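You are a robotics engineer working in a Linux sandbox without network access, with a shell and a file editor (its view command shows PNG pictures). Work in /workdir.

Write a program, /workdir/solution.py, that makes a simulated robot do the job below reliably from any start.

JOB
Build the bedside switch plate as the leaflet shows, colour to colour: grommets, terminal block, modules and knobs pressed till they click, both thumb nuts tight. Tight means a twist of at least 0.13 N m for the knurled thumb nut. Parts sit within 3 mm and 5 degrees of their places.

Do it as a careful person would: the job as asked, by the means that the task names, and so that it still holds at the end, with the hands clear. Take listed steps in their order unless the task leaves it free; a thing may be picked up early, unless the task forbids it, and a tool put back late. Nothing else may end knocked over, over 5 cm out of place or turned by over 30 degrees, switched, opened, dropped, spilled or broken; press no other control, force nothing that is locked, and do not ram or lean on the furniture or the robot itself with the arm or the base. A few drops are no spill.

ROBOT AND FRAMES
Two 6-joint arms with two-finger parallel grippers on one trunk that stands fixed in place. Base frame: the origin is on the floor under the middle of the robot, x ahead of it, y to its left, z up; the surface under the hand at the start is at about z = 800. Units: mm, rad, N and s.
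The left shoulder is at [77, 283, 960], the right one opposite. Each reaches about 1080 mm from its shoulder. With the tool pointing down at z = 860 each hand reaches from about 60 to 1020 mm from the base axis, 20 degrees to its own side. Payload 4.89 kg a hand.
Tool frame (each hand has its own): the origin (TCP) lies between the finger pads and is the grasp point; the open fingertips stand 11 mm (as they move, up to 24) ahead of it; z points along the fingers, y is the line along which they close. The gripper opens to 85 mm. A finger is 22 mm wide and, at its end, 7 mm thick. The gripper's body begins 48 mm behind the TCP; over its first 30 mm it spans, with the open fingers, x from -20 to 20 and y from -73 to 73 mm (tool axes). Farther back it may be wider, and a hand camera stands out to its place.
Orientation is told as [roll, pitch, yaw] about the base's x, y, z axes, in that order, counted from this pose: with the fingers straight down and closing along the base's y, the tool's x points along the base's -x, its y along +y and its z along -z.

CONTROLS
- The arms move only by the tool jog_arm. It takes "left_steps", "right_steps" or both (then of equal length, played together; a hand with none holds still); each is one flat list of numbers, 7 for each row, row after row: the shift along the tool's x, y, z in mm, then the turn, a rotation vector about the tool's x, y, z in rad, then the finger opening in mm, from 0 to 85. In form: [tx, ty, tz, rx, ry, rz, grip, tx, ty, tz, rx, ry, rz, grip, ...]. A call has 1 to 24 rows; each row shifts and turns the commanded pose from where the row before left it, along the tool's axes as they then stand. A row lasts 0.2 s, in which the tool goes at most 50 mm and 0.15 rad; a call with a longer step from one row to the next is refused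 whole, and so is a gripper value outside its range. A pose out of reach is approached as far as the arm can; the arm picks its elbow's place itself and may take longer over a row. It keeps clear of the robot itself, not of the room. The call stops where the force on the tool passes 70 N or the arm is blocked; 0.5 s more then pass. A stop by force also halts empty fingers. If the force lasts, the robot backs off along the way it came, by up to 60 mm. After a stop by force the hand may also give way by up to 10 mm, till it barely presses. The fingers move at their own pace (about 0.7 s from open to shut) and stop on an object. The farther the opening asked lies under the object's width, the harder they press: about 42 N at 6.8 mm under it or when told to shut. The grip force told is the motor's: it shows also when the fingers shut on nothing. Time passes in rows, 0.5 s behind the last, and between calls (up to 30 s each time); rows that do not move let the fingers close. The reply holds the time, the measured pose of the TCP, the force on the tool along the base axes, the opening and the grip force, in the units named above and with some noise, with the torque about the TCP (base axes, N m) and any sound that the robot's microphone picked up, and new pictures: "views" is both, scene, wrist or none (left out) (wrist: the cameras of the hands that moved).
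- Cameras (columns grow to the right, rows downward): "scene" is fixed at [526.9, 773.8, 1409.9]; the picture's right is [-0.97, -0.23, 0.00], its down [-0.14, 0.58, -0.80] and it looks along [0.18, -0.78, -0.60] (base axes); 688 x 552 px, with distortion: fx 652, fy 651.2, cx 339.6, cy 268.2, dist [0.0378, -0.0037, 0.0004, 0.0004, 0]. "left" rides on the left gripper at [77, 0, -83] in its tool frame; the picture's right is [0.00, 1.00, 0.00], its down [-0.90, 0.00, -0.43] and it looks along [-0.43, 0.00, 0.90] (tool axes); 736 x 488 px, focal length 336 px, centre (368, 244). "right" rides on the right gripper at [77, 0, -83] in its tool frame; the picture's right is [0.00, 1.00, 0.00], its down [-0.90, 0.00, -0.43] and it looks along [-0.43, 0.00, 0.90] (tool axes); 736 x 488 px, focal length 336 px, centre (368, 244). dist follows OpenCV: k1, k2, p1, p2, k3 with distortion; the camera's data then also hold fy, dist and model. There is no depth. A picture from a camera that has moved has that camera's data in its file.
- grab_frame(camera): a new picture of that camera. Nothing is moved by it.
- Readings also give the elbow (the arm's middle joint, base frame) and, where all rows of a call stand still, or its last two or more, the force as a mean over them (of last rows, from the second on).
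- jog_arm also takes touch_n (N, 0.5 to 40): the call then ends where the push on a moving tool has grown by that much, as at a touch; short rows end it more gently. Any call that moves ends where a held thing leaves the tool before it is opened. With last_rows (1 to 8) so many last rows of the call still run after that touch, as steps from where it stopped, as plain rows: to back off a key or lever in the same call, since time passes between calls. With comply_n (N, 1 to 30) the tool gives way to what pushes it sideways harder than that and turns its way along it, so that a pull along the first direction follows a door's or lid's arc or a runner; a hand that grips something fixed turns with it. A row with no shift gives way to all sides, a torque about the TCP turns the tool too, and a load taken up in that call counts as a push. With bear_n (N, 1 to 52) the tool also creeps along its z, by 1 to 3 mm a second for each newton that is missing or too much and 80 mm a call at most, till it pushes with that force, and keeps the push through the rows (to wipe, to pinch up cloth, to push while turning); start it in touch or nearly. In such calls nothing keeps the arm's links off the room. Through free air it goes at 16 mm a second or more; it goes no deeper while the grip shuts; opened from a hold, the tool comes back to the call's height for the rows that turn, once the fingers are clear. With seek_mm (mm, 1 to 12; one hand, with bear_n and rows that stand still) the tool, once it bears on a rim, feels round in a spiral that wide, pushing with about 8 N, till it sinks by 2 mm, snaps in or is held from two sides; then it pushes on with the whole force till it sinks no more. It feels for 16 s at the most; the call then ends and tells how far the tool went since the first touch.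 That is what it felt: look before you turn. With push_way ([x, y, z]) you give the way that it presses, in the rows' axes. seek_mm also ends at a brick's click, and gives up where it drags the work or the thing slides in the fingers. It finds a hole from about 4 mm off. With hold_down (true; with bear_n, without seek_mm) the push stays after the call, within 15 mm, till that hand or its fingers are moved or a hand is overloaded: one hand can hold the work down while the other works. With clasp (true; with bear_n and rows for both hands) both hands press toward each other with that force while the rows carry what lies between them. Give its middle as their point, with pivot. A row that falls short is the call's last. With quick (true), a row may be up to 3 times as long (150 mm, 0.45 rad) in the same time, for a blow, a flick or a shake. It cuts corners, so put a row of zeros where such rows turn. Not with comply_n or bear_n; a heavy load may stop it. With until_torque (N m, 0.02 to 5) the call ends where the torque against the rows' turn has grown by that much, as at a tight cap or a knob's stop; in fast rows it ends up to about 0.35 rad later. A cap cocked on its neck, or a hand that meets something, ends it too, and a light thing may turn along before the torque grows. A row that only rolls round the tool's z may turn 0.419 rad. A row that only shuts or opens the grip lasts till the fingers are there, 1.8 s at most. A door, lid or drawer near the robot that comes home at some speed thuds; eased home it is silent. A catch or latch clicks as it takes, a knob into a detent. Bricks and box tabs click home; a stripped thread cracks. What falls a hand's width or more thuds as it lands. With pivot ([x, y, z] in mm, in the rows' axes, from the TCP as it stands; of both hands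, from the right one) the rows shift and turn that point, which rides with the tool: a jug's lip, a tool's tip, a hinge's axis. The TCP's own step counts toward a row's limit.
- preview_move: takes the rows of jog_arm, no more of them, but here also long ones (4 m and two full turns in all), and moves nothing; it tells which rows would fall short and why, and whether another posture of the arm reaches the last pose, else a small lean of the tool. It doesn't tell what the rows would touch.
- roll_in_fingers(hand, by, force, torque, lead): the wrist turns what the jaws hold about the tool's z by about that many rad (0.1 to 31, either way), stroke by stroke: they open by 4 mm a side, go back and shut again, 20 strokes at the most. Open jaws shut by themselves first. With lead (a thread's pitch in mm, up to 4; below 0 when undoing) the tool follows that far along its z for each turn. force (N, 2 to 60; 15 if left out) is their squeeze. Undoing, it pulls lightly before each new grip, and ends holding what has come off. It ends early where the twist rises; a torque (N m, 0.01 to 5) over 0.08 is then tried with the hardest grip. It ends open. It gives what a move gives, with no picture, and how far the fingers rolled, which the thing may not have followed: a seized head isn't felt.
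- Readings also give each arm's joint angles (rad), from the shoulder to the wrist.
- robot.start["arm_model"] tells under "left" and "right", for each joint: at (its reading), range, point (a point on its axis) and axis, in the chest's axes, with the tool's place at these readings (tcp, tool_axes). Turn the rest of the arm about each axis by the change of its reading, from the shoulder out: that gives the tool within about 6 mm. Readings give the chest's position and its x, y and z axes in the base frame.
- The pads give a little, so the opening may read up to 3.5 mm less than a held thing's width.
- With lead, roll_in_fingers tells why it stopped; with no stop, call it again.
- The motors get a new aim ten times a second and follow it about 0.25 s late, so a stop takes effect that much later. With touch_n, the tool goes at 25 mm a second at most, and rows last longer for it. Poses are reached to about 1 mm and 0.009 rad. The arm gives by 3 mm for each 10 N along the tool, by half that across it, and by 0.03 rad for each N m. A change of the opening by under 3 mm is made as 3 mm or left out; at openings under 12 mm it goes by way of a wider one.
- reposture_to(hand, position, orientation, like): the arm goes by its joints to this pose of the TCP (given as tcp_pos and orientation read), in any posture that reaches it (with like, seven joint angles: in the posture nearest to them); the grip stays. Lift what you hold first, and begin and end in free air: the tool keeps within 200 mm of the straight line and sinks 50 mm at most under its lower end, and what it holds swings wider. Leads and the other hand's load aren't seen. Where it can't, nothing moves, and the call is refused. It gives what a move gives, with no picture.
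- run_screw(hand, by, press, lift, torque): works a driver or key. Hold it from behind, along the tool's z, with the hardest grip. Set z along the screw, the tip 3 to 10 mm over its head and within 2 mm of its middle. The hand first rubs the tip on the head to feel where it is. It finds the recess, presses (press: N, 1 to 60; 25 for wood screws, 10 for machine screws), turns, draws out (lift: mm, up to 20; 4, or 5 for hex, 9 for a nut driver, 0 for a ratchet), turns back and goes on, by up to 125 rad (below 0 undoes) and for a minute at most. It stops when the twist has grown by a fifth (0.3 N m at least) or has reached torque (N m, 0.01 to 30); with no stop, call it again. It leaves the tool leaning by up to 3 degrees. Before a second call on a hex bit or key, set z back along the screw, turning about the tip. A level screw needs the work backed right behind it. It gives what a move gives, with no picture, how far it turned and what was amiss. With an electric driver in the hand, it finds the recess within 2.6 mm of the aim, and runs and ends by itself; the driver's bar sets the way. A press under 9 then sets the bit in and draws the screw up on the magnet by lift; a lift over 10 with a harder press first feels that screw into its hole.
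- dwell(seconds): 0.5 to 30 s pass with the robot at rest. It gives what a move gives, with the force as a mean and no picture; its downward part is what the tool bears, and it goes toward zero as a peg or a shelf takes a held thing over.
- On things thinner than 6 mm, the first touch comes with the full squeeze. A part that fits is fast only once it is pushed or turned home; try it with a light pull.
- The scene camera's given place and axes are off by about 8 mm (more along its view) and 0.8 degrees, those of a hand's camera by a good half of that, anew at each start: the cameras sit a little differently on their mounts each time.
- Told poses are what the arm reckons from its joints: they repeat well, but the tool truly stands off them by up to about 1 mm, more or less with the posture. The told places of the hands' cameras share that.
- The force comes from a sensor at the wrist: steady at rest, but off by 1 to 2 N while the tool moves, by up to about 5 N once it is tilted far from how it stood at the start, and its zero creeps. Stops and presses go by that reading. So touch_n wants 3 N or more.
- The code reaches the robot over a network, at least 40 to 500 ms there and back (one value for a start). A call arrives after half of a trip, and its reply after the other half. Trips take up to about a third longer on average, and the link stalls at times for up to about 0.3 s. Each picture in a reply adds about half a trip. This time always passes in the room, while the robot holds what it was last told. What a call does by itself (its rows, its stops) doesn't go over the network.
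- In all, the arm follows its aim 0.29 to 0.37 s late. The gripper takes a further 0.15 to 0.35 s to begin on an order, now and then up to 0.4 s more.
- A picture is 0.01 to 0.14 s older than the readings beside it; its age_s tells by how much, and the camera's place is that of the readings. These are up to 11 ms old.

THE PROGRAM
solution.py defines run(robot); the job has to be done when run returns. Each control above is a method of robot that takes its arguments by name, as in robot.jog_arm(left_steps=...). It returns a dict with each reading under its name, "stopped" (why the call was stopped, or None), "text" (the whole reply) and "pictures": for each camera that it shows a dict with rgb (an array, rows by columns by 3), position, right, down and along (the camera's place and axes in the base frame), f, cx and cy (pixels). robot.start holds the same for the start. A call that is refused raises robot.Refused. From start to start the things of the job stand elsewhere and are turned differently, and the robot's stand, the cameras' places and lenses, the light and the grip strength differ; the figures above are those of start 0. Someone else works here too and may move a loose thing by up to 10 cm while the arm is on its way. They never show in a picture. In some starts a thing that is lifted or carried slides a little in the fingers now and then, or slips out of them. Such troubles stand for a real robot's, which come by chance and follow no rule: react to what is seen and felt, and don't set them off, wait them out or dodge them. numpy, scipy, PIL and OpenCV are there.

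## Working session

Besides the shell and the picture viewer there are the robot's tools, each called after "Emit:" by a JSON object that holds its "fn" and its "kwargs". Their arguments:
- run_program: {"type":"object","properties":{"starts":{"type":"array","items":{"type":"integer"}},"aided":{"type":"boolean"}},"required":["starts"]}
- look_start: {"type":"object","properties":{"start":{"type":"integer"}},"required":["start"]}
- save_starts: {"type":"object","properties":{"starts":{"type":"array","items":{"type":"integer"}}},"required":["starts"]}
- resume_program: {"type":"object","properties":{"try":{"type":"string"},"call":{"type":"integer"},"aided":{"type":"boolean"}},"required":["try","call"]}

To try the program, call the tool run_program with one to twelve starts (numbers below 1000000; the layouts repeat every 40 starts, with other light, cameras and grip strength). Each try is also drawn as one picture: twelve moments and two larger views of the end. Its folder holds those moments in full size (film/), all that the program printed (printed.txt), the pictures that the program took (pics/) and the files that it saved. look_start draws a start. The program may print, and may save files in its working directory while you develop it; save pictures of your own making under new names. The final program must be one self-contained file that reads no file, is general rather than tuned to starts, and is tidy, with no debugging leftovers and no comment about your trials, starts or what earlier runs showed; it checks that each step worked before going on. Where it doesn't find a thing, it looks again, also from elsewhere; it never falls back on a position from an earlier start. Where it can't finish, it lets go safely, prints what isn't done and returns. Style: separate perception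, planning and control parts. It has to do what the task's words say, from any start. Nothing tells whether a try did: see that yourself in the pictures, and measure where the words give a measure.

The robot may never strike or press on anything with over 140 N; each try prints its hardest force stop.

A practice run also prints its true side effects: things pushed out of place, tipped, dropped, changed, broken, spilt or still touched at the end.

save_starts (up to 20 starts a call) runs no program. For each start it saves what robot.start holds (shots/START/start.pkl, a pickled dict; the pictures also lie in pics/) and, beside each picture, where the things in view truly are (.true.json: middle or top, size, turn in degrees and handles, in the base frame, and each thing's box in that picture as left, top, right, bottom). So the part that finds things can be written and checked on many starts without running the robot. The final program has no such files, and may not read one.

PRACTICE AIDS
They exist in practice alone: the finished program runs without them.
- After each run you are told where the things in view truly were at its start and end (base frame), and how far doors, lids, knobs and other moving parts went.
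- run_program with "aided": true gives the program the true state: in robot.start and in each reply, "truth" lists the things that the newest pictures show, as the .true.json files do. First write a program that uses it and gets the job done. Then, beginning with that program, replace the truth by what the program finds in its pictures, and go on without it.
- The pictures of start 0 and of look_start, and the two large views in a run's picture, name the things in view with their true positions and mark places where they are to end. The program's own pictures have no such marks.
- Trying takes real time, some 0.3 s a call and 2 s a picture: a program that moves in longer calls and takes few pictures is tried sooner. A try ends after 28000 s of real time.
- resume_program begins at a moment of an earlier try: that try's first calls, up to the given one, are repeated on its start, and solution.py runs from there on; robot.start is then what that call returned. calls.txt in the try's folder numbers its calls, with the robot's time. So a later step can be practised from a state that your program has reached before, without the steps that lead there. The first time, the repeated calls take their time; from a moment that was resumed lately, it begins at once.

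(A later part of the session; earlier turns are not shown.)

```bash
cd /workdir && rm dev/hook.py; grep -n "rocker" runs/045_start23020/out.txt | cut -c1-150 | head -24; awk '/STEP grid frame/{c++} c==1' runs/045_start23020/out.txt | grep -c SLIDE;  for d in runs/045_start*; do echo "== $d snaps $(grep -c 'HEARD.*snap' $d/out.txt) pops $(grep -c 'HEARD.*pop' $d/out.txt) $(sed -n '/GO_OVER \[/,$p' $d/out.txt | grep -E 'seated =>|FIT_PART' | cut -c14-60 | tr -s ' ' | tr '\n' ';')"; done
```

```text
65: 137.5 #61        missing ['rocker switch', 'red knob']
75: 174.8 #65            missing ['rocker switch', 'red knob']
124: 223.3 #90            rocker switch  [949. 253. 833.] sc 0.96 e 0.77 f 0.45 tilt  91 ( 75) d [ 73.1 585.2  15.3] BAD
435: 592.8 #284           missing ['rocker switch']
483: 634.6 #308 FIT_PART rocker switch [ 0. 42. 18.]
484: 634.6 #308   LOCATE rocker switch [ 0. 42. 18.] 0.66
498: 650.5 #320         missing ['rocker switch']
517: 680.5 #334         rocker switch  [ 876. -333.  819.] sc 0.60 e 0.39 f 0.56 tilt  77 ( 75) d [ 0.3 -1.4  1.3] 
518: 680.5 #334     plan => Carry(right rocker switch lean 15 w 31/47 -> [ 725. -119.  824.] lean 50  grip [ 9.1 13.4 15.7]) (1.1s)
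519: 680.5 #334     INSPECT rocker switch  [ 876. -333.  819.] sc 0.60 e 0.39 f 0.56 tilt  77 ( 75) d [ 0.3 -1.4  1.3] 
523: 692.3 #338           missing ['rocker switch']
530: 718.2 #347         missing ['rocker switch']
544: 734.6 #359         missing ['rocker switch']
556: 760.3 #373         rocker switch  [921. 387. 829.] sc 0.60 e 0.38 f 0.52 tilt  90 ( 75) d [ 44.8 718.9  10.7] BAD
557: 760.3 #373     plan => Carry(left rocker switch lean 53 w 31/47 -> [701. 252. 829.] lean 52  grip [15.1 10.6 15.7]) (3.0s)
558: 760.3 #373     INSPECT rocker switch  [921. 387. 829.] sc 0.60 e 0.38 f 0.52 tilt  90 ( 75) d [ 44.8 718.9  10.7] BAD
563: 777.0 #378           missing ['rocker switch']
570: 800.0 #387         missing ['rocker switch']
586: 820.4 #405         missing ['rocker switch']
608: 853.9 #425         rocker switch  [ 875. -333.  821.] sc 0.78 e 0.61 f 0.50 tilt  73 ( 75) d [-0.9 -1.5  2.5] 
609: 853.9 #425     plan => Carry(right rocker switch lean 28 w 31/47 -> [ 725. -119.  824.] lean 7  grip [  3.6 -17.8  15.7]) (0.8s)
610: 853.9 #425     INSPECT rocker switch  [ 875. -333.  821.] sc 0.78 e 0.61 f 0.50 tilt  73 ( 75) d [-0.9 -1.5  2.5] 
614: 865.0 #429           missing ['rocker switch']
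621: 888.5 #438         rocker switch  [660. 238. 819.] sc 0.65 e 0.46 f 0.50 tilt 112 ( 75) d [-215.7  569.8    1.2] BAD
0
== runs/045_start21002 snaps 9 pops 0  seated => in box P[ -0.5 -14. 52.5] r[-0.8 -; seated => in box P[-0.6 14.1 51.4] r[-0.5 0.1;
== runs/045_start22013 snaps 9 pops 0  seated => in box P[ 2.6 -13.7 52.9] r[ 4. ; seated => in box P[ 1. 14.3 51.6] r[ 0.3 -0.4;
== runs/045_start23020 snaps 3 pops 0 
== runs/045_start24027 snaps 9 pops 0  seated => in box P[ -0.9 -14. 51.6] r[ -0.7 ; seated => in box P[-0.7 13.7 51.8] r[-2.9 1.9;
== runs/045_start25033 snaps 9 pops 0  seated => in box P[ -0.1 -13.3 52. ] r[ -0.5 ; seated => in box P[-0.3 14.7 52. ] r[-0.3 0.5;
== runs/045_start26039 snaps 9 pops 0  seated => in box P[ -0.4 -13.8 51.8] r[ -0.7; seated => in box P[-0.2 14.4 51.3] r[ -0.3 ;
```

```bash
cd /workdir && ls && wc -l src/*.py && cat /tmp/g1.py /tmp/g2.py 2>/dev/null | head -80 && cat dev/lib.py
```

```text
cases
dev
out.txt
pics
runs
shots
solution.py
src
start0
tab.py
tab.txt
tab2.py
   206 src/10_geom.py
   165 src/20_kit.py
   221 src/30_perception.py
   423 src/35_scene.py
   523 src/40_planning.py
   127 src/50_control.py
   481 src/60_job.py
  2146 total
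exec(open('/workdir/dev/lib.py').read())
for a,b in ((137,138),(151,153)):
    sc,V=run_views('043_start15038',a-1,b)
    print([v.i for v in V],[(s.kind.name,s.middle) for s in sc.loose if s.kind is GROMMET])
    s0=[s for s in sc.loose if s.kind is GROMMET][0]; sc.loose.remove(s0); sc.survey(V)
    f=Finder(sc,GROMMET,V,sc.coloured('black',True))
    for place in (s0.middle, vec(863,20,846)):
        print('place',place)
        vs=f.best_views(place)
        print(' scan',[(round(math.degrees(angle_between(p.z,UP))),p.place(GROMMET.shape.middle).round().tolist()) for p in f.scan(place,vs)])
        for s in f.readings(place): print('  ',s.middle,'tilt %.0f'%math.degrees(angle_between(s.pose.z,UP)),'sc %.2f e %.2f f %.2f'%(s.score,s.edges,s.fill))
exec(open('/workdir/dev/lib.py').read())
run='043_start15038'
start=pickle.load(open('/workdir/runs/%s/log/0000.pkl'%run,'rb'))[2]
K={n:Kinematics(start['arm_model'][n],vec(*start['chest position'])) for n in ('left','right')}
for a,b,c in ((136,138,132),(150,153,148)):
    sc,V=run_views(run,a,b); sc,_=run_views(run,c,c)
    s0=[s for s in sc.loose if s.kind is GROMMET][0]
    s0.pose=s0.pose.shifted((vec(855,24,847) if a==136 else vec(852,38,841))-s0.middle)
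    sc.update(V,doubted=s0); s=[s for s in sc.loose if s.kind is GROMMET][0]
    print(s.middle,'tilt %.0f'%math.degrees(angle_between(s.pose.z,UP)),'sc %.2f e %.2f f %.2f'%(s.score,s.edges,s.fill))
for b in (195,202):
    sc,V=run_views(run,b,b); P=Planner(sc,K); s=[s for s in sc.loose if s.kind is GROMMET][0]
    for i in range(3):
        r=P.slide(s,'left'); print(s.middle, s.pose.z, r and (r[0],r[1].p,r[2]))
        if r: P.slides.append((s.middle,r[2]))
import glob,pickle,json,time,sys,os
for _f in sorted(glob.glob('/workdir/src/*.py')): exec(compile(open(_f).read(),_f,'exec'))
np.set_printoptions(suppress=True,linewidth=200,precision=2)
cv2.setNumThreads(1)
def load(run):
    run=glob.glob(f'/workdir/runs/{run}*')[0]
    return [pickle.load(open(f,'rb')) for f in sorted(glob.glob(run+'/log/*.pkl'))]
def decoded(p): return p if p['rgb'].ndim==3 else {**p,'rgb':cv2.imdecode(p['rgb'],1)}
def tool_of(r,h): return Pose(Rotation.from_euler('xyz',r[h+'_orientation']).as_matrix()@TOOL_DOWN,r[h+'_tcp_pos'])
def views_of(L,h,mount):
    out=[];last=None
    for i,(n,k,r) in enumerate(L):
        if h+'_tcp_pos' in r: last=r
        p=(r.get('pictures') or {}).get(h)
        if p is not None:
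            v=View(decoded(p),mount,last[h+'_gripper_width']); v.i=i; v.truth=r.get('truth'); out.append(v)
    return out
def overlay(view,items,others=None,sc=3,pad=15,crop=True):
    pts=[]
    for shape,pose in items:
        t=Trace(view,shape,pose,others or Solids())
        if len(t.points): pts.append((t.pixels,t.support()))
    if not pts: return np.zeros((10,10,3),np.uint8)
    P=np.vstack([p for p,_ in pts]); S=np.hstack([s for _,s in pts])
    a=np.maximum(P.min(0)-pad,0).astype(int); b=np.minimum(P.max(0)+pad,view.size).astype(int)
    if not crop: a=np.array([0,0]); b=view.size.astype(int)
    if sc>20: sc=sc/max(b-a)
    im=cv2.resize(view.rgb[a[1]:b[1],a[0]:b[0],::-1].copy(),None,fx=sc,fy=sc,interpolation=cv2.INTER_CUBIC)
    for p,s in zip(P,S): cv2.circle(im,tuple(np.round(((p-a)*sc-0.5)*16).astype(int)),14,(0,255,0) if s>.5 else (255,0,255),-1,cv2.LINE_AA,4)
    return im
def sheet(ims,cols,out='/workdir/pics/m.png',labels=None):
    h=max(i.shape[0] for i in ims); w=max(i.shape[1] for i in ims)
    ims=[np.pad(i,((0,h-i.shape[0]),(0,w-i.shape[1]),(0,0))) for i in ims]
    for i,l in zip(ims,labels or []): cv2.putText(i,l,(2,11),0,0.4,(0,255,255),1)
    while len(ims)%cols: ims.append(np.zeros_like(ims[0]))
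    cv2.imwrite(out,np.vstack([np.hstack(ims[i:i+cols]) for i in range(0,len(ims),cols)]))
def truths(L):
    T={}
    for n,k,r in L:
        for t in r.get('truth') or []: T[(t['name'],tuple(np.round(np.array(t.get('centre',[0,0,0]))/8)))]=t
    return list(T.values())
def calib(V,m,g):
    res=[]
    for dz in (-9,0,9):
        p=g; m.error=Pose(None,(0,0,dz))
        for se in (22,6): p=fit(BACK_BOX,g,belief((10,10,1),(.003,.003,.02)),V,Solids(),reaches=(4,4,3,2),search=se,mount=m,start=p)
        res.append((support(BACK_BOX,p,V,Solids()),p,m.error))
    sc,p,m.error=max(res,key=lambda r:r[0])
    P=p.place([(x,y,BOARD) for x in range(-115,135,8) for y in range(-345,345,8)]); m.cast=np.zeros(2)
    m.cast=np.median(np.vstack([v.read(v.shades(),v.project(P[v.shows(P,BACK_BOX.solids.grown(12).at(p))])[None])[0] for v in V]),0)[1:]
    return p
def cmap(v):
    C={'red':(0,0,255),'blue':(255,0,0),'green':(0,255,0),'brass':(0,200,255),'black':(255,0,255),'white':(255,255,255)}
    return np.clip(v.rgb[...,::-1]*.25+sum(v.colours[k][...,None]/255.*np.array(c) for k,c in C.items()),0,255).astype(np.uint8)
NAMES={'grommet':'grommet','terminal block':'terminal','grid frame':'grid frame','faceplate':'faceplate','thumb nut':'thumb nut','rocker switch':'rocker','red dimmer':'red dimmer module','blue dimmer':'blue dimmer module','charger':'charger','red knob':'red dimmer knob','blue knob':'blue dimmer knob'}
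def versus(si,T):
    l=[t for t in T if NAMES[si.kind.name] in t['name']]
    tilt=math.degrees(angle_between(si.pose.z,UP))
    s='%-14s sc %.2f e %.2f f %.2f tilt %3.0f'%(si.kind.name,si.score,si.edges,si.fill,tilt)
    if not l: return s+' no truth'
    t=min(l,key=lambda t:norm(vec(*t['centre'])-si.middle)); d=si.middle-t['centre']
    bad=norm(d)>3.5 or abs(tilt-t['tilt'])>8
    return s+' (%3.0f) d %s %s'%(t['tilt'],d.round(1),'BAD' if bad else '')
KINDS=[k for k,_ in LEAFLET]
def scene_of(st):
    sc=Scene(Pose(*st['box'])); sc.board=Pose(*st['board']); sc.fitted=LEAFLET[:st['fitted']]
    sc.loose=[Sighting(KINDS[i],Pose(R,p),1,1,1) for i,R,p in st['loose']]
    M={}
    for h,(R,p,cast,*_) in st['mounts'].items(): M[h]=Mount(); M[h].error=Pose(R,p); M[h].cast=cast
    return sc,M
def case(f):
    c=pickle.load(open(f,'rb')); sc,M=scene_of(c['state']); kind=[k for k in KINDS if k.name==c['kind']][0]
    V=[View(decoded(p),M[h],w) for h,p,w in c['pics']]; t=c['truth']
    s=sc.nearest(kind,vec(*t['centre']))
    if s and norm(s.middle-t['centre'])<25: sc.loose.remove(s)
    return sc,kind,V,t
def crop(v,p,half=22,size=150,gamma=1.0):
    c=v.project(vec(*p)); r=half*v.focal/norm(vec(*p)-v.camera.p); k=size/(2*r)
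    im=cv2.warpAffine(v.rgb[...,::-1].copy(),np.array([[k,0,size/2-k*(c[0]-.5)-.5],[0,k,size/2-k*(c[1]-.5)-.5]]),(size,size),flags=cv2.INTER_CUBIC)
    return (255*(im/255.)**gamma).astype(np.uint8)
def run_views(run,a,b):
    d=sorted(glob.glob(f'/workdir/runs/{run}*'))[0]
    st=[f for f in sorted(glob.glob(d+'/log/state*.pk')) if int(f[-7:-3])<=b][-1]
    sc,M=scene_of(pickle.load(open(st,'rb'))); V=[]; w={}
    for i in range(max(a-6,0),b+1):
        name,k,r=pickle.load(open(d+'/log/%04d.pkl'%i,'rb'))
        for h in ('left','right'):
            if h+'_gripper_width' in r: w[h]=r[h+'_gripper_width']
        if i>=a and name=='grab_frame':
            h=k['camera']; v=View(decoded(r['pictures'][h]),M[h],w[h]); v.i=i; v.truth=r.get('truth'); V.append(v)
    return sc,V
```

```bash
cd /workdir && cat src/30_perception.py
```

```text
# ======================================================================================
# Perception
# ======================================================================================

CAMERA = Pose(axes_from(vec(-0.43, 0, 0.903), EY), (76.8, 0, -83))     # in the tool frame

# A finger as boxes: half its width, its thickness, and from where to where behind its tip.
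FINGER = ((11, 7.5, 6, 0), (11.5, 12, 24, 5), (12, 18, 45, 23), (19.5, 33, 95, 38))


def tip_length(opening):
    """How far the fingertips stand ahead of the TCP; the fingers swing on links."""
    return math.sqrt(57.1 ** 2 - (opening / 2 - 4.9) ** 2) - 33.0


@functools.lru_cache(maxsize=None)
def gripper_solids(opening):
    """The fingers, the palm, the wrist's flange and the block on it opposite the camera."""
    tip, inner = tip_length(opening), opening / 2
    fingers = [span((-half, half), (side * inner, side * (inner + thick)), (tip - back, tip - front))
               for side in SIDES for half, thick, back, front in FINGER]
    return joined(fingers) + slab(40, 90, (-80, -50)) + slab(76, 76, (-150, -78)) + slab(22, 34, (-120, -77), x=-47)


def ramp(values, zero, one):
    return np.clip((values - zero) / (one - zero), 0, 1)


def fill_hull(image, pixels, value):
    corners = np.round((np.clip(pixels, -5000, 5000) - 0.5) * 8).astype(np.int32)
    cv2.fillConvexPoly(image, cv2.convexHull(corners), value, shift=3)


class Mount:
    """How a hand camera truly sits, seen from where it is told to be, and its colour cast."""

    def __init__(self):
        self.error = Pose()
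        self.cast = np.zeros(2)


class View:
    """One picture from a hand camera."""

    def __init__(self, picture, mount, opening):
        self.told = Pose(axes_from(vec(*picture["along"]), vec(*picture["right"])), picture["position"])
        self.mount, self.tool = mount, self.told @ CAMERA.inverse()
        self.focal, self.centre = picture["f"], vec(picture["cx"], picture["cy"])
        self.rgb = np.array(picture["rgb"], np.uint8)
        self.size = vec(*self.rgb.shape[1::-1])
        self.colours = None
        self.gripper = gripper_solids(round(opening)).grown(1.5).at(self.tool)
        tone = cv2.GaussianBlur(16 * np.sqrt(self.rgb.astype(np.float32) + 4), (0, 0), 0.7)
        dx, dy = (cv2.Scharr(tone, -1, *order, scale=1 / 32) for order in ((1, 0), (0, 1)))
        self.slopes = np.dstack([(dx * dx).mean(2), (dx * dy).mean(2), (dy * dy).mean(2)])
        self.grain = max(0.6, 4 * float(np.median(self.slopes[::4, ::4, 0] + self.slopes[::4, ::4, 2])))

    @property
    def camera(self):
        return self.told @ self.mount.error

    def project(self, points):
        local = self.camera.local(points)
        return local[..., :2] / np.maximum(local[..., 2:], 1) * self.focal + self.centre

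    def rays(self, pixels):
        flat = (np.asarray(pixels, float) - self.centre) / self.focal
        return unit(np.concatenate([flat, np.ones_like(flat[..., :1])], -1) @ self.camera.R.T)

    def shows(self, points, others):
        pixels = self.project(points)
        inside = ((pixels > 3) & (pixels < self.size - 4)).all(1)
        return inside & ~(others + self.gripper).hide(points, self.camera.p)

    def read(self, image, pixels):
        """The image's values at a two-dimensional array of pixel places."""
        if not pixels.size:
            return np.zeros(pixels.shape[:2] + image.shape[2:])
        places = (pixels - 0.5).astype(np.float32)
        return cv2.remap(image, places, None, cv2.INTER_LINEAR, borderMode=cv2.BORDER_REPLICATE)

    def paint(self, image, solids, value):
        for corners in solids.corners():
            if (self.camera.local(corners)[:, 2] > 1).any():
                fill_hull(image, self.project(corners), value)
        return image

    def shades(self):
        """Per pixel, on a log scale: brightness, red against green, and blue against green."""
        level = np.log(cv2.GaussianBlur(self.rgb.astype(np.float32), (0, 0), 1.0) + 6)
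        return np.dstack([level.mean(2), level[..., ::2] - level[..., 1:2] - np.float32(self.mount.cast)])

    def sort_colours(self, covered):
        """Notes for each colour of the kit how much each pixel has it; covered hides the ground."""
        shades = self.shades()
        light, red, blue = cv2.split(shades)
        warmth = red - blue
        bare = self.paint((np.hypot(red, blue) < 0.33).astype(np.uint8), covered + self.gripper, 0)[::6, ::6]
        nearest = tuple(ndimage.distance_transform_edt(bare == 0, return_distances=False, return_indices=True))
        width = int(np.clip(130 / 6 * self.focal / max(self.camera.p[2] - 800, 1), 15, 61)) | 1

        def over_ground(image, scale, offset):
            coarse = cv2.convertScaleAbs(cv2.blur(image, (5, 5))[::6, ::6][nearest] + offset, alpha=scale)
            ground = cv2.medianBlur(coarse, width).astype(np.float32) / scale - offset
            return image - cv2.resize(ground, image.shape[::-1])

        lighter, warmer = over_ground(light, 45, 0), over_ground(cv2.blur(warmth, (3, 3)), 200, 0.5)
        tests = {
            "red": [ramp(red, 0.5, 0.75)],
            "blue": [ramp(blue - red, 0.25, 0.5)],
            "green": [ramp(-red, 0.05, 0.2), ramp(-blue, 0.2, 0.4)],
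            "brass": [ramp(-blue, 0.3, 0.5), ramp(red, -0.1, 0.05), ramp(red, 0.6, 0.45)],
            "black": [ramp(-lighter, 0.42, 0.7), ramp(np.hypot(red, blue), 0.4, 0.25)],
            "white": [ramp(warmth, 0.02, 0.06), ramp(warmth, 0.26, 0.2), ramp(lighter, -0.65, -0.45),
                      ramp(np.abs(red + blue), 0.25, 0.15),
                      ramp(np.abs(warmer) / 0.045 + np.maximum(lighter, 0) / 0.25, 0.6, 1.4)],
        }
        self.colours = {name: (255 * np.min(ramps, 0)).astype(np.uint8) for name, ramps in tests.items()}

    def edge_power(self, pixels, normals):
        """The squared slope across the edges with these normals, and how edge-like it is (0 to 1)."""
        slopes = self.read(self.slopes, pixels)
        x, y = normals[:, :1], normals[:, 1:]
        across = np.maximum(slopes[..., 0] * x * x + 2 * slopes[..., 1] * x * y + slopes[..., 2] * y * y, 0)
        along = np.maximum(slopes[..., 0] + slopes[..., 2] - across, 0)
        return across, across / (across + 4 * along + self.grain)


class Trace:
    """A shape's edges in one view, each with the picture's edges that lie near it."""

    def __init__(self, view, shape, pose, others):
        self.view, self.gap = view, 0.8 * shape.spacing * view.focal / norm(pose.p - view.camera.p)
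        points, tangents = shape.edges(pose.local(view.camera.p))
        points, tangents = pose.place(points), tangents @ pose.R.T
        shown = view.shows(points, others)
        self.points = points[shown]
        self.pixels = view.project(self.points)
        along = unit(view.project(self.points + 0.1 * tangents[shown]) - self.pixels)
        self.normals = np.column_stack([-along[:, 1], along[:, 0]])

    def peaks(self, reach, shift=0):
        """Offsets along the normals and strengths of the picture's edges within reach."""
        steps = np.arange(-math.ceil(reach) - 1, math.ceil(reach) + 2)
        places = (self.pixels + shift)[:, None] + self.normals[:, None] * steps[:, None]
        power, strength = self.view.edge_power(places, self.normals)
        level = np.log(power + 1e-3)
        before, here, after = level[:, :-2], level[:, 1:-1], level[:, 2:]
        is_peak = (here > before) & (here >= after)
        fraction = np.where(is_peak, (after - before) / (4 * here - 2 * before - 2 * after + 1e-6), 0)
        return steps[1:-1] + fraction + (self.normals * shift).sum(1)[:, None], strength[:, 1:-1] * is_peak

    def best_shift(self, reach):
        """The shift in the picture, within reach, that lays the most edges on edges."""
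        steps = np.arange(-reach, reach + 0.1, 1.0)
        shifts = np.stack(np.meshgrid(steps, steps), -1).reshape(-1, 2)
        strength = self.view.edge_power(self.pixels[:, None] + shifts, self.normals)[1]
        return shifts[strength.sum(0).argmax()]

    def sensitivity(self, about):
        """Pixels along each normal for a shift and a turn of the shape, and of the camera."""
        camera = self.view.camera
        local = camera.local(self.points)
        inward = -(self.normals * local[:, :2]).sum(1) / local[:, 2]
        seen = np.column_stack([self.normals, inward]) * self.view.focal / local[:, 2:]
        world = seen @ camera.R.T
        return np.hstack([world, np.cross(self.points - about, world), -seen, -np.cross(local, seen)])

    def support(self):
        offsets, strengths = self.peaks(2)
        return (strengths * np.exp(-0.5 * (offsets / 0.9) ** 2)).max(1)

    def distinct(self):
        """One point for each small square of the picture, so that edges which coincide count once."""
        return np.unique(np.floor(self.pixels / self.gap) @ (1, 1000), return_index=True)[1]


def belief(shift, tilt, axes=np.eye(3), pivot=np.zeros(3)):
    """The weight of a guess at a pose, from its spreads in mm and rad along and about the axes.

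    The spreads hold for the pivot, which is given from the shape's middle.
    """
    both = np.kron(np.eye(2), axes)
    both[3:, :3] = np.cross(pivot, axes.T).T
    return both @ np.diag(1 / np.hstack([np.ones(3) * shift, np.ones(3) * tilt]) ** 2) @ both.T


def fit(shape, guess, weight, views, others, reaches=(5, 3, 2), search=0, mount=None, start=None):
    """Moves a shape from a guess till its edges lie on those in the views.

    With search, each view is first matched by a shift of up to so many pixels.
    With mount, that camera's error is solved for as well.
    """
    pose, anchor = start or guess, guess.place(shape.middle)
    size = 12 if mount else 6
    prior = np.zeros((12, 12))
    prior[:6, :6], prior[6:, 6:] = weight, belief(5, 0.01)
    prior = prior[:size, :size]
    for reach in reaches:
        about = pose.place(shape.middle)
        traces = [trace for trace in (Trace(view, shape, pose, others) for view in views) if len(trace.points) > 5]
        if not traces:
            break
        shifts = [trace.best_shift(search) if search else np.zeros(2) for trace in traces]
        offsets, strengths = map(np.vstack, zip(*(trace.peaks(reach, shift) for trace, shift in zip(traces, shifts))))
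        rows = np.vstack([trace.sensitivity(about) for trace in traces])[:, :size]
        expected = np.hstack([trace.normals @ shift for trace, shift in zip(traces, shifts)])
        strayed = np.hstack([about - anchor, turn_vector(pose.R @ guess.R.T)]
                            + ([mount.error.p, turn_vector(mount.error.R)] if mount else []))
        for spread in np.geomspace(0.6 * reach, max(0.25 * reach, 0.6), 5):
            pull = strengths * np.exp(-0.5 * ((offsets - expected[:, None]) / spread) ** 2)
            share = pull / (pull.sum(1, keepdims=True) + 0.15)
            step = np.linalg.solve(rows.T @ (rows * share.sum(1)[:, None]) + prior,
                                   rows.T @ (share * offsets).sum(1) - prior @ strayed)
            expected = rows @ step
        pose, search = pose.turned(step[3:6], about).shifted(step[:3]), 0
        if mount:
            mount.error = mount.error @ Pose(turn(step[9:]), step[6:9])
    return pose
```

```bash
cd /workdir && cat src/35_scene.py
```

```text
def support(shape, pose, views, others):
    """The share of the shape's visible edges that the views show where the pose puts them."""
    traces = [Trace(view, shape, pose, others) for view in views]
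    shown = np.hstack([trace.support()[trace.distinct()] for trace in traces])
    return float(shown.sum() / max(len(shown), 15))


def spot_box(view):
    """The back box's rough pose from its blue stripe, and how well its edges bear that out."""
    _, red, blue = cv2.split(view.shades())
    grid = np.stack(np.meshgrid(np.arange(400, 1150, 2.0), np.arange(-450, 450, 2.0), [BOX_HEIGHT + BASE]), -1)[:, :, 0]
    blueness = view.read(np.clip(blue - red, -0.2, 0.6), view.project(grid))
    stripes = cv2.blur(blueness, (6, 96)) - cv2.blur(blueness, (22, 124))
    peaks = stripes == ndimage.maximum_filter(stripes, 31)
    found = []
    for place in grid[peaks][np.argsort(-stripes[peaks])[:3]]:
        guess = Pose(None, place - STRIPE.middles[0])
        pose = fit(BACK_BOX, guess, belief((15, 15, 8), (0.02, 0.02, 0.04)), [view], Solids(), (4, 3, 2), search=25)
        ray = pose.p - view.camera.p
        level = pose.p + ray * (BOX_HEIGHT - pose.p[2]) / ray[2]
        found.append((support(BACK_BOX, pose, [view], Solids()), Pose(axes_from(UP, pose.R[:, 0]), level)))
    return max(found, key=lambda pair: pair[0])


def calibrate(mount, views, guess):
    """Solves for a camera's mount and colour cast and the box's pose. Returns the last and its support."""
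    found = []
    for depth in (-9, 0, 9):
        pose, mount.error = guess, Pose(None, UP * depth)
        for search in (40, 8):
            pose = fit(BACK_BOX, guess, belief((12, 12, 1), (0.003, 0.003, 0.03)), views, Solids(), (4, 4, 3, 2),
                       search, mount, pose)
        found.append((support(BACK_BOX, pose, views, Solids()), pose, mount.error))
    share, pose, mount.error = max(found, key=lambda trial: trial[0])
    grey = pose.place(list(itertools.product(range(-115, 135, 8), range(-345, 345, 8), [BOARD])))
    mount.cast = np.zeros(2)
    mount.cast = np.median(np.vstack([
        view.read(view.shades(), view.project(grey[view.shows(grey, BACK_BOX.solids.grown(12).at(pose))])[None])[0]
        for view in views]), 0)[1:]
    return share, pose


def track(shape, expected, tight, loose, views, others):
    """A shape's pose and support: as expected within the tight belief, unless it clearly lies elsewhere."""
    kept = fit(shape, expected, tight, views, others, (4, 3, 2, 2))
    moved = fit(shape, expected, loose, views, others, (7, 5, 3, 2), search=16)
    kept_share, moved_share = (support(shape, pose, views, others) for pose in (kept, moved))
    return (moved, moved_share) if moved_share > kept_share + 0.08 else (kept, kept_share)


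def in_hand(shape, expected, view, others):
    """A held part's pose: as it was taken, unless it has clearly sunk or swung between the fingers."""
    axes, pivot = view.tool.R, view.tool.place(UP * 15) - expected.place(shape.middle)
    return track(shape, expected, belief((0.5, 0.2, 0.08), (0.002, 0.004, 0.002), axes, pivot),
                 belief((0.08, 0.2, 3), (0.002, 0.002 * shape.radius, 0.002), axes, pivot), [view], others)[0]


class Patch:
    """A view's evidence for a colour (-1 to 1), on a grid that faces the camera through a point."""

    def __init__(self, view, evidence, centre, radius, cell):
        self.cell, self.distance = cell, norm(centre - view.camera.p)
        self.frame = Pose(axes_from(centre - view.camera.p, view.camera.R[:, 0]), centre)
        self.half = math.ceil(radius / cell)
        steps = np.arange(-self.half, self.half + 1) * cell
        points = self.frame.place(np.stack([*np.meshgrid(steps, steps), np.zeros((len(steps),) * 2)], -1))
        pixels = view.project(points)
        self.values = view.read(evidence, pixels) * ((pixels > 0) & (pixels < view.size)).all(2)

    def cells(self, points):
        local = self.frame.local(points)
        return local[..., :2] * (self.distance / self.cell) / (self.distance + local[..., 2:])

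    def silhouettes(self, hulls):
        """One image for each pose; hulls holds, for each solid, its corners in all the poses."""
        images = np.zeros((len(hulls[0]), *self.values.shape), np.float32)
        for corners in hulls:
            for image, pixels in zip(images, self.cells(corners) + self.half + 0.5):
                fill_hull(image, pixels, 1)
        return images

    def cover(self, hulls, places):
        """The evidence that each pose's silhouette covers when it is shifted to each place."""
        size = (fft.next_fast_len(2 * self.half + 1, True),) * 2
        sums = fft.irfft2(fft.rfft2(self.silhouettes(hulls), size).conj() * fft.rfft2(self.values, size), size)
        columns, rows = np.round(self.cells(places)).astype(int).T % size[0]
        return sums[:, rows, columns] * self.cell ** 2


@functools.lru_cache(maxsize=None)
def attitudes(kind):
    """Sets of axes to try for a loose part: one for each face to rest on, and some in which it leans."""
    groups = [[up] for up in kind.faces()]
    if kind.long:
        groups += [[turn(EY * roll) @ turn(EX * pitch) @ UP for roll in rolls for pitch in (0, 0.25, 0.5)]
                   for rolls in ((-0.3, 0, 0.3), (-0.6, 0.6), (-0.95, 0.95))]
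    else:
        for polars in np.radians([(22.5, 45, 67.5), (112.5, 135, 157.5)]):
            counts = [1 if kind.round else 2 * round(3.5 * math.sin(polar)) for polar in polars]
            groups.append([turn(UP * math.pi * i / count) @ turn(EY * polar) @ UP
                           for polar, count in zip(polars, counts) for i in range(count)])
        if not kind.round:
            groups.append([turn(UP * math.pi * i / 8) @ EX for i in (1, 2, 3, 5, 6, 7)])
    step = 0.085 if kind.long else min(0.3, 5 / kind.shape.radius)

    def headings(up):
        whole = 2 * math.pi if abs(up[2]) < 1 or kind.keyed else step if kind.round else math.pi
        level = axes_from(up, vec(0.6, 0.8, 0.01)).T
        return [turn(UP * yaw) @ level for yaw in np.linspace(0, whole, math.ceil(whole / step), endpoint=False)]

    return [np.array([R for up in ups for R in headings(up)]) for ups in groups]


class Sighting:
    """A loose part where it was last seen."""

    def __init__(self, kind, pose, score=0.0, edges=0.0, fill=0.0):
        self.kind, self.pose, self.score, self.edges, self.fill = kind, pose, score, edges, fill

    @property
    def middle(self):
        return self.pose.place(self.kind.shape.middle)

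    @property
    def sure(self):
        return self.edges > 0.25 and self.score > 0.58 and (self.fill > 0.35 or self.kind.long and self.score > 0.8)

    def solids(self):
        return self.kind.shape.solids.at(self.pose)

    def bounds(self):
        corners = self.pose.place(self.kind.corners)
        return span(*zip(corners.min(0), corners.max(0)))


def darkness(view, pose):
    """On a log scale, how much darker the view is at the pose's origin than all round it."""
    spokes = np.array([turn(UP * math.pi * i / 6) @ EX for i in range(12)])
    inner, outer = view.read(view.rgb, view.project(pose.place([1.2 * spokes, 6.3 * spokes]))).max(2) + 6.0
    return math.log(np.percentile(outer, 20) / np.median(inner))


def best_of(sightings):
    return max(sightings, key=lambda sighting: sighting.score, default=None)


def evidence(views, colour, explained):
    """For each view's pixels, from -1 to 1, whether they have the colour; 0 where these solids explain them."""
    return {view: view.paint(view.colours[colour] / np.float32(127.5) - 1, explained.grown(1.5) + view.gripper, 0)
            for view in views}


class Finder:
    """Looks for one kind of part in some views, passing over the colour that known solids explain."""

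    def __init__(self, scene, kind, views, explained):
        self.scene, self.kind, self.views = scene, kind, views
        self.others = scene.solids()
        self.evidence = evidence(views, kind.colour, explained)
        self.marks = [evidence(views, colour, scene.coloured(colour)) for colour in kind.marks if kind.long]

    def density(self, images, points):
        """For a grid of points, the share of their surroundings that has the colour in these images."""
        total, seen = np.zeros(points.shape[:2]), np.full(points.shape[:2], 0.01)
        for view, image in images.items():
            pixels = view.project(points)
            value = view.read(image, pixels) * ((pixels > 0) & (pixels < view.size)).all(2)
            total += np.maximum(value, 0)
            seen += value != 0
        return ndimage.gaussian_filter(total / np.maximum(seen, 1), 0.4 * self.kind.shape.radius / self.scene.CELL)

    def likely_places(self):
        """Places over the ground that have the colours in most of the views, the best first."""
        points = self.scene.ground + UP * min(11, self.kind.shape.high[2])
        density = self.density(self.evidence, points)
        if self.marks:
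            density += 0.25 * np.tanh(50 * np.min([self.density(images, points) for images in self.marks], 0))
        highest = ndimage.maximum_filter(density, int(self.kind.shape.radius / self.scene.CELL) | 1)
        peaks = (density == highest) & (density > 0.15)
        return points[peaks][np.argsort(-density[peaks])]

    def best_views(self, place):
        around = place + 0.6 * self.kind.shape.radius * vec(EX, -EX, EY, -EY, UP * 0.1)
        ranked = sorted(((view.shows(around, self.others).mean(), view) for view in self.views),
                        key=lambda pair: norm(pair[1].camera.p - place) / (pair[0] + 0.01) ** 2)
        return [view for share, view in ranked[:3] if share > 0.5]

    def scan(self, place, views):
        """For each way to lie, the unlike poses near a place whose silhouettes best cover the colour."""
        kind, middle = self.kind, self.kind.shape.middle
        cell, stray = (3.5, 55) if kind.long else (1.3, 12)
        steps = np.arange(-stray, stray + 0.1, max(cell, 1.5))
        places = place + vec(*itertools.product(steps, steps, np.arange(-6, 13, 3)))
        heights = (places[:, 2] - self.scene.fixed().top(places)).astype(np.float32)
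        layers = [(kind.body, self.evidence)]
        if self.marks:
            marked = {view: 10 * sum(images[view].clip(0) for images in self.marks) for view in views}
            layers.append((joined(kind.marks.values()), marked))
        layers = [(solids, [Patch(view, images[view], place, kind.shape.radius + stray, cell) for view in views])
                  for solids, images in layers]
        kept = []
        for group in attitudes(kind):
            found = []
            for turns in np.array_split(group, math.ceil(len(group) / 40)):
                resting = -((kind.corners - middle) @ turns[:, 2].T).min(0).astype(np.float32)
                cover = -0.15 * kind.shape.radius * np.minimum(np.abs(heights - resting[:, None]), 6)
                for solids, patches in layers:
                    hulls = [(corners - middle) @ turns.transpose(0, 2, 1) + place for corners in solids.corners()]
                    cover += sum(patch.cover(hulls, places) for patch in patches)
                found += [(row.max(), Pose(R, places[row.argmax()] - R @ middle)) for R, row in zip(turns, cover)]
            unlike = []
            for cover, pose in sorted(found, key=lambda pair: -pair[0]):
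                if len(unlike) < 4 - kind.long and all(kind.alike(pose.R, other.R) > 0.55 for _, other in unlike):
                    unlike.append((cover, pose))
            kept += unlike
        best = max(cover for cover, _ in kept)
        return [pose for cover, pose in kept if cover > best - (0.2 if kind.long else 0.4) * abs(best)]

    def mark_agreement(self, pose, views):
        """How well the views show the part's marks and its hole on the ends that should have them."""
        kind, votes = self.kind, []
        others = self.others + kind.shape.solids.at(pose)
        for view in views:
            facing = float(unit(view.camera.p - pose.p) @ pose.z)
            for colour, solids in kind.marks.items() if facing > 0.3 else ():
                points = pose.place(solids.middles)
                pixels = view.project(points[view.shows(points, others)])
                votes += list(view.read(view.colours[colour], pixels[None])[0] / 127.5 - 1)
            if kind.hole and abs(facing) > 0.35:
                ends = kind.hole - vec(0, 1.3, 2.6) if facing > 0 else vec(0, 1.3, 2.6)
                hollow = max(darkness(view, pose.shifted(pose.z * end)) for end in ends)
                hollow = ramp(hollow, 0.12, 0.45)
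                votes.append(facing ** 2 * (-3 * hollow if facing > 0 else 4 * hollow - 3))
        return float(np.sum(votes) / max(len(votes), 2))

    def judged(self, pose, views, bonus):
        kind, fills, spills = self.kind, [], []
        for view in views:
            patch = Patch(view, self.evidence[view], pose.place(kind.shape.middle), 1.1 * kind.shape.radius + 5, 1.0)
            inside = patch.silhouettes([corners[None] for corners in kind.body.at(pose).corners()])[0] > 0
            rim = ndimage.binary_dilation(inside, iterations=4) & ~inside
            fills.append(patch.values[inside])
            spills.append(patch.values[rim])
        fill, spill = (np.maximum(values, 0).sum() / max(np.count_nonzero(values), 0.5 * len(values), 1)
                       for values in map(np.hstack, (fills, spills)))
        edges = support(kind.shape, pose, views, self.others)
        score = edges + 0.5 * (fill - spill) + 0.1 * self.mark_agreement(pose, views) + bonus
        buried = np.mean(self.scene.fixture().distance(pose.place(kind.corners)) < -4)
        score += 0.05 * (pose.z[2] > 0.95) - 2 * buried
        return Sighting(kind, pose, score, edges, fill)

    def refined(self, pose, views):
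        """The better of a free fit from this pose and one that rests flat."""
        shape = self.kind.shape
        reaches = (6, 4, 3, 2) if self.kind.long else (4, 3, 2)
        free = fit(shape, pose, belief(4, 0.3), views, self.others, reaches)
        found = [self.judged(free, views, 0)]
        flat = self.scene.settled(self.kind, free)
        if self.kind.alike(flat.R, free.R) < 0.45 and abs(flat.place(shape.middle)[2] - found[0].middle[2]) < 7:
            flat = fit(shape, flat, belief((4, 4, 0.5), (0.004, 0.004, 0.3)), views, self.others, (3, 2, 2))
            found.append(self.judged(flat, views, 0.04))
        return best_of(found)

    def readings(self, place, guesses=()):
        """Readings of what lies at a place: the likeliest poses, refined, and the best of them turned round."""
        views, shape = self.best_views(place), self.kind.shape
        if not views:
            return []
        rough = [fit(shape, pose, belief(3, 0.1), views, self.others, (4, 3), search=3)
                 for pose in self.scan(place, views)]
        rough.sort(key=lambda pose: -self.judged(pose, views, 0).score)
        found = [self.refined(pose, views) for pose in [*rough[:4], *guesses]]
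        score = 0.4
        while found and best_of(found).score > score + 0.05:
            best = best_of(found)
            score = best.score
            for axis in best.pose.R.T[:1 if self.kind.round else 3]:
                found.append(self.refined(best.pose.turned(axis * math.pi, best.middle), views))
        return found

    def read_again(self, sighting):
        """The best reading of a part seen before; if it is poor or lies aside, its own place is read as well."""
        best = best_of(self.readings(sighting.middle, [sighting.pose]))
        if best and (best.edges < 0.45 or norm(best.middle - sighting.middle) > 4):
            best = best_of([best] + self.readings(best.middle))
        return best


class Scene:
    """What is known of the work place: the board, the box, the parts in it and the loose ones."""

    CELL = 3.0

    def __init__(self, box):
        self.box, self.board = box, box
        self.fitted, self.loose = [], []
        self.ground = None

    def built(self, without=None):
        return joined(kind.shape.solids.at(self.box @ Pose(None, seat))
                      for kind, seat in self.fitted if kind is not without)

    def fixture(self):
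        return BACK_BOX.solids.at(self.box) + (WORK_BOARD.solids + CLEATS + TABLE_TOP).at(self.board)

    def fixed(self):
        return self.fixture() + self.built()

    def holder(self, kind, views, hiding):
        """Follows the box, which may have slid, in these views; returns the frame of this kind's seats."""
        box, _ = track(BACK_BOX, self.box, belief((1, 1, 0.3), (0.002, 0.002, 0.006)),
                       belief((8, 8, 2), (0.01, 0.01, 0.03)), views, self.built() + hiding)
        level = Pose(axes_from(self.box.z, box.R[:, 0]), (*box.p[:2], self.box.p[2]))
        self.box, self.board = level, level @ self.box.inverse() @ self.board
        if not kind.host:
            return box
        seat = Pose(None, dict(self.fitted)[kind.host])
        others = BACK_BOX.solids.at(box) + self.built(kind.host) + hiding
        host = fit(kind.host.shape, box @ seat, belief((1, 1, 0.2), (0.001, 0.001, 0.01)), views, others, (4, 3, 2))
        return host @ seat.inverse()

    def seated(self, kind, seat, views):
        """The part in or just over its place as these views show it, in the box's frame; or None."""
        shape = kind.shape
        box = self.holder(kind, views, shape.solids.at(self.box @ Pose(None, seat)).grown(2))
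        self.survey(views)
        finder = Finder(self, kind, views, Solids())

        def in_place(sighting):
            pose = box.inverse() @ sighting.pose
            x, y, z = pose.p - seat
            return math.hypot(x, y) < 2.8 and -2 < z < kind.entry + 2 and kind.alike(pose.R, np.eye(3)) < 0.25

        weight = belief((1, 1, 2), (0.03, 0.03, 0.02))
        found = finder.readings(box.place(seat + shape.middle + UP * kind.rest))
        for height in np.arange(0, kind.entry + 1, 3):
            pose = fit(shape, box @ Pose(None, seat + UP * height), weight, views, finder.others)
            found.append(finder.judged(pose, views, 0))
        best = max(filter(in_place, found), key=lambda sighting: sighting.edges, default=None)
        if not best or best.edges < (0.55 if kind.long else 0.45 if kind.clicks else 0.35) or best.fill < 0.4:
            return None
        if any(other.edges > best.edges + 0.1 and other.score > best.score for other in found):
            return None
        return Sighting(kind, box.inverse() @ best.pose, best.score, best.edges, best.fill)

    def nearest(self, kind, place):
        found = [sighting for sighting in self.loose if sighting.kind is kind]
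        return min(found, key=lambda sighting: norm(sighting.middle - place), default=None)

    def solids(self):
        return self.fixed() + joined(sighting.solids() for sighting in self.loose)

    def settled(self, kind, pose):
        """The nearest pose in which a part rests flat on the ground under it."""
        R = turn_onto(pose.R @ kind.nearest_face(pose.R[2]), UP) @ pose.R
        middle = pose.place(kind.shape.middle)
        middle[2] = self.fixed().top(middle[None])[0] - ((kind.corners - kind.shape.middle) @ R[2]).min()
        return Pose(R, middle - R @ kind.shape.middle)

    def over_box(self, point, margin=0):
        return (np.abs(self.box.local(point)[:2]) < BACK_BOX.high[:2] + margin).all()

    def coloured(self, colour, strictly=False):
        """The known things that have this colour and, unless strictly, those that may show it in places."""
        own = {"blue": STRIPE, "white": STEEL + CLEATS, "black": STEEL, "brass": BACK_BOX.solids + CLEATS}
        solids = Solids() if strictly else own.get(colour, Solids()).at(self.box)
        things = [(kind, self.box @ Pose(None, seat)) for kind, seat in self.fitted]
        for kind, pose in things + [(sighting.kind, sighting.pose) for sighting in self.loose]:
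            in_places = ((kind.long and colour == "black") or (kind is FRAME and colour != "brass")
                         or (kind is BLOCK and colour == "brass"))
            if colour == kind.colour or (in_places and not strictly):
                solids += kind.shape.solids.at(pose)
        return solids

    def missing(self):
        """The kinds of which a part is neither fitted nor seen, the large ones first."""
        kinds = [kind for kind, _ in LEAFLET]
        for kind in [kind for kind, _ in self.fitted] + [sighting.kind for sighting in self.loose]:
            kinds.remove(kind)
        return sorted(kinds, key=lambda kind: -kind.shape.radius)

    def survey(self, views):
        """Maps the ground on which parts may lie, and sorts the views' colours."""
        grid = np.meshgrid(np.arange(-400, 156, self.CELL), np.arange(-500, 480, self.CELL), [0])
        self.ground = self.board.place(np.stack(grid, -1)[:, :, 0])
        self.ground[..., 2] = self.fixed().top(self.ground)
        for view in views:
            if view.colours is None:
                view.sort_colours(BACK_BOX.solids.at(self.box).grown(3) + CLEATS.at(self.board))

    def update(self, views, doubted=None, on_box=None):
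        """Checks the loose parts that these views show, and looks in them for the missing ones.

        One of the kind on_box is looked for in and on the box as well.
        """
        self.survey(views)
        for sighting in list(self.loose):
            self.loose.remove(sighting)
            kind = sighting.kind
            finder = Finder(self, kind, views, self.coloured(kind.colour, self.over_box(sighting.middle, 15)))
            showing = finder.best_views(sighting.middle)
            if sighting is doubted:
                sighting = finder.read_again(sighting)
            elif len(showing) > 1:
                sighting = finder.refined(sighting.pose, showing)
            if sighting and sighting.sure:
                self.loose.append(sighting)
        for kind in self.missing():
            finder = Finder(self, kind, views, self.coloured(kind.colour))
            found = [sighting for place in finder.likely_places()[:5] for sighting in finder.readings(place)]
            best = best_of(found + (self.readings_on_box(kind, views) if kind is on_box else []))
            if best and best.sure:
                self.loose.append(best)

    def readings_on_box(self, kind, views):
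        finder = Finder(self, kind, views, self.coloured(kind.colour, strictly=True))
        if kind.long:
            places = self.box.place(list(itertools.product([0], (-70, 0, 70), (12, 31, 50))))
        else:
            places = [place for place in finder.likely_places() if self.over_box(place)][:5]
        return [sighting for place in places for sighting in finder.readings(place)]
```

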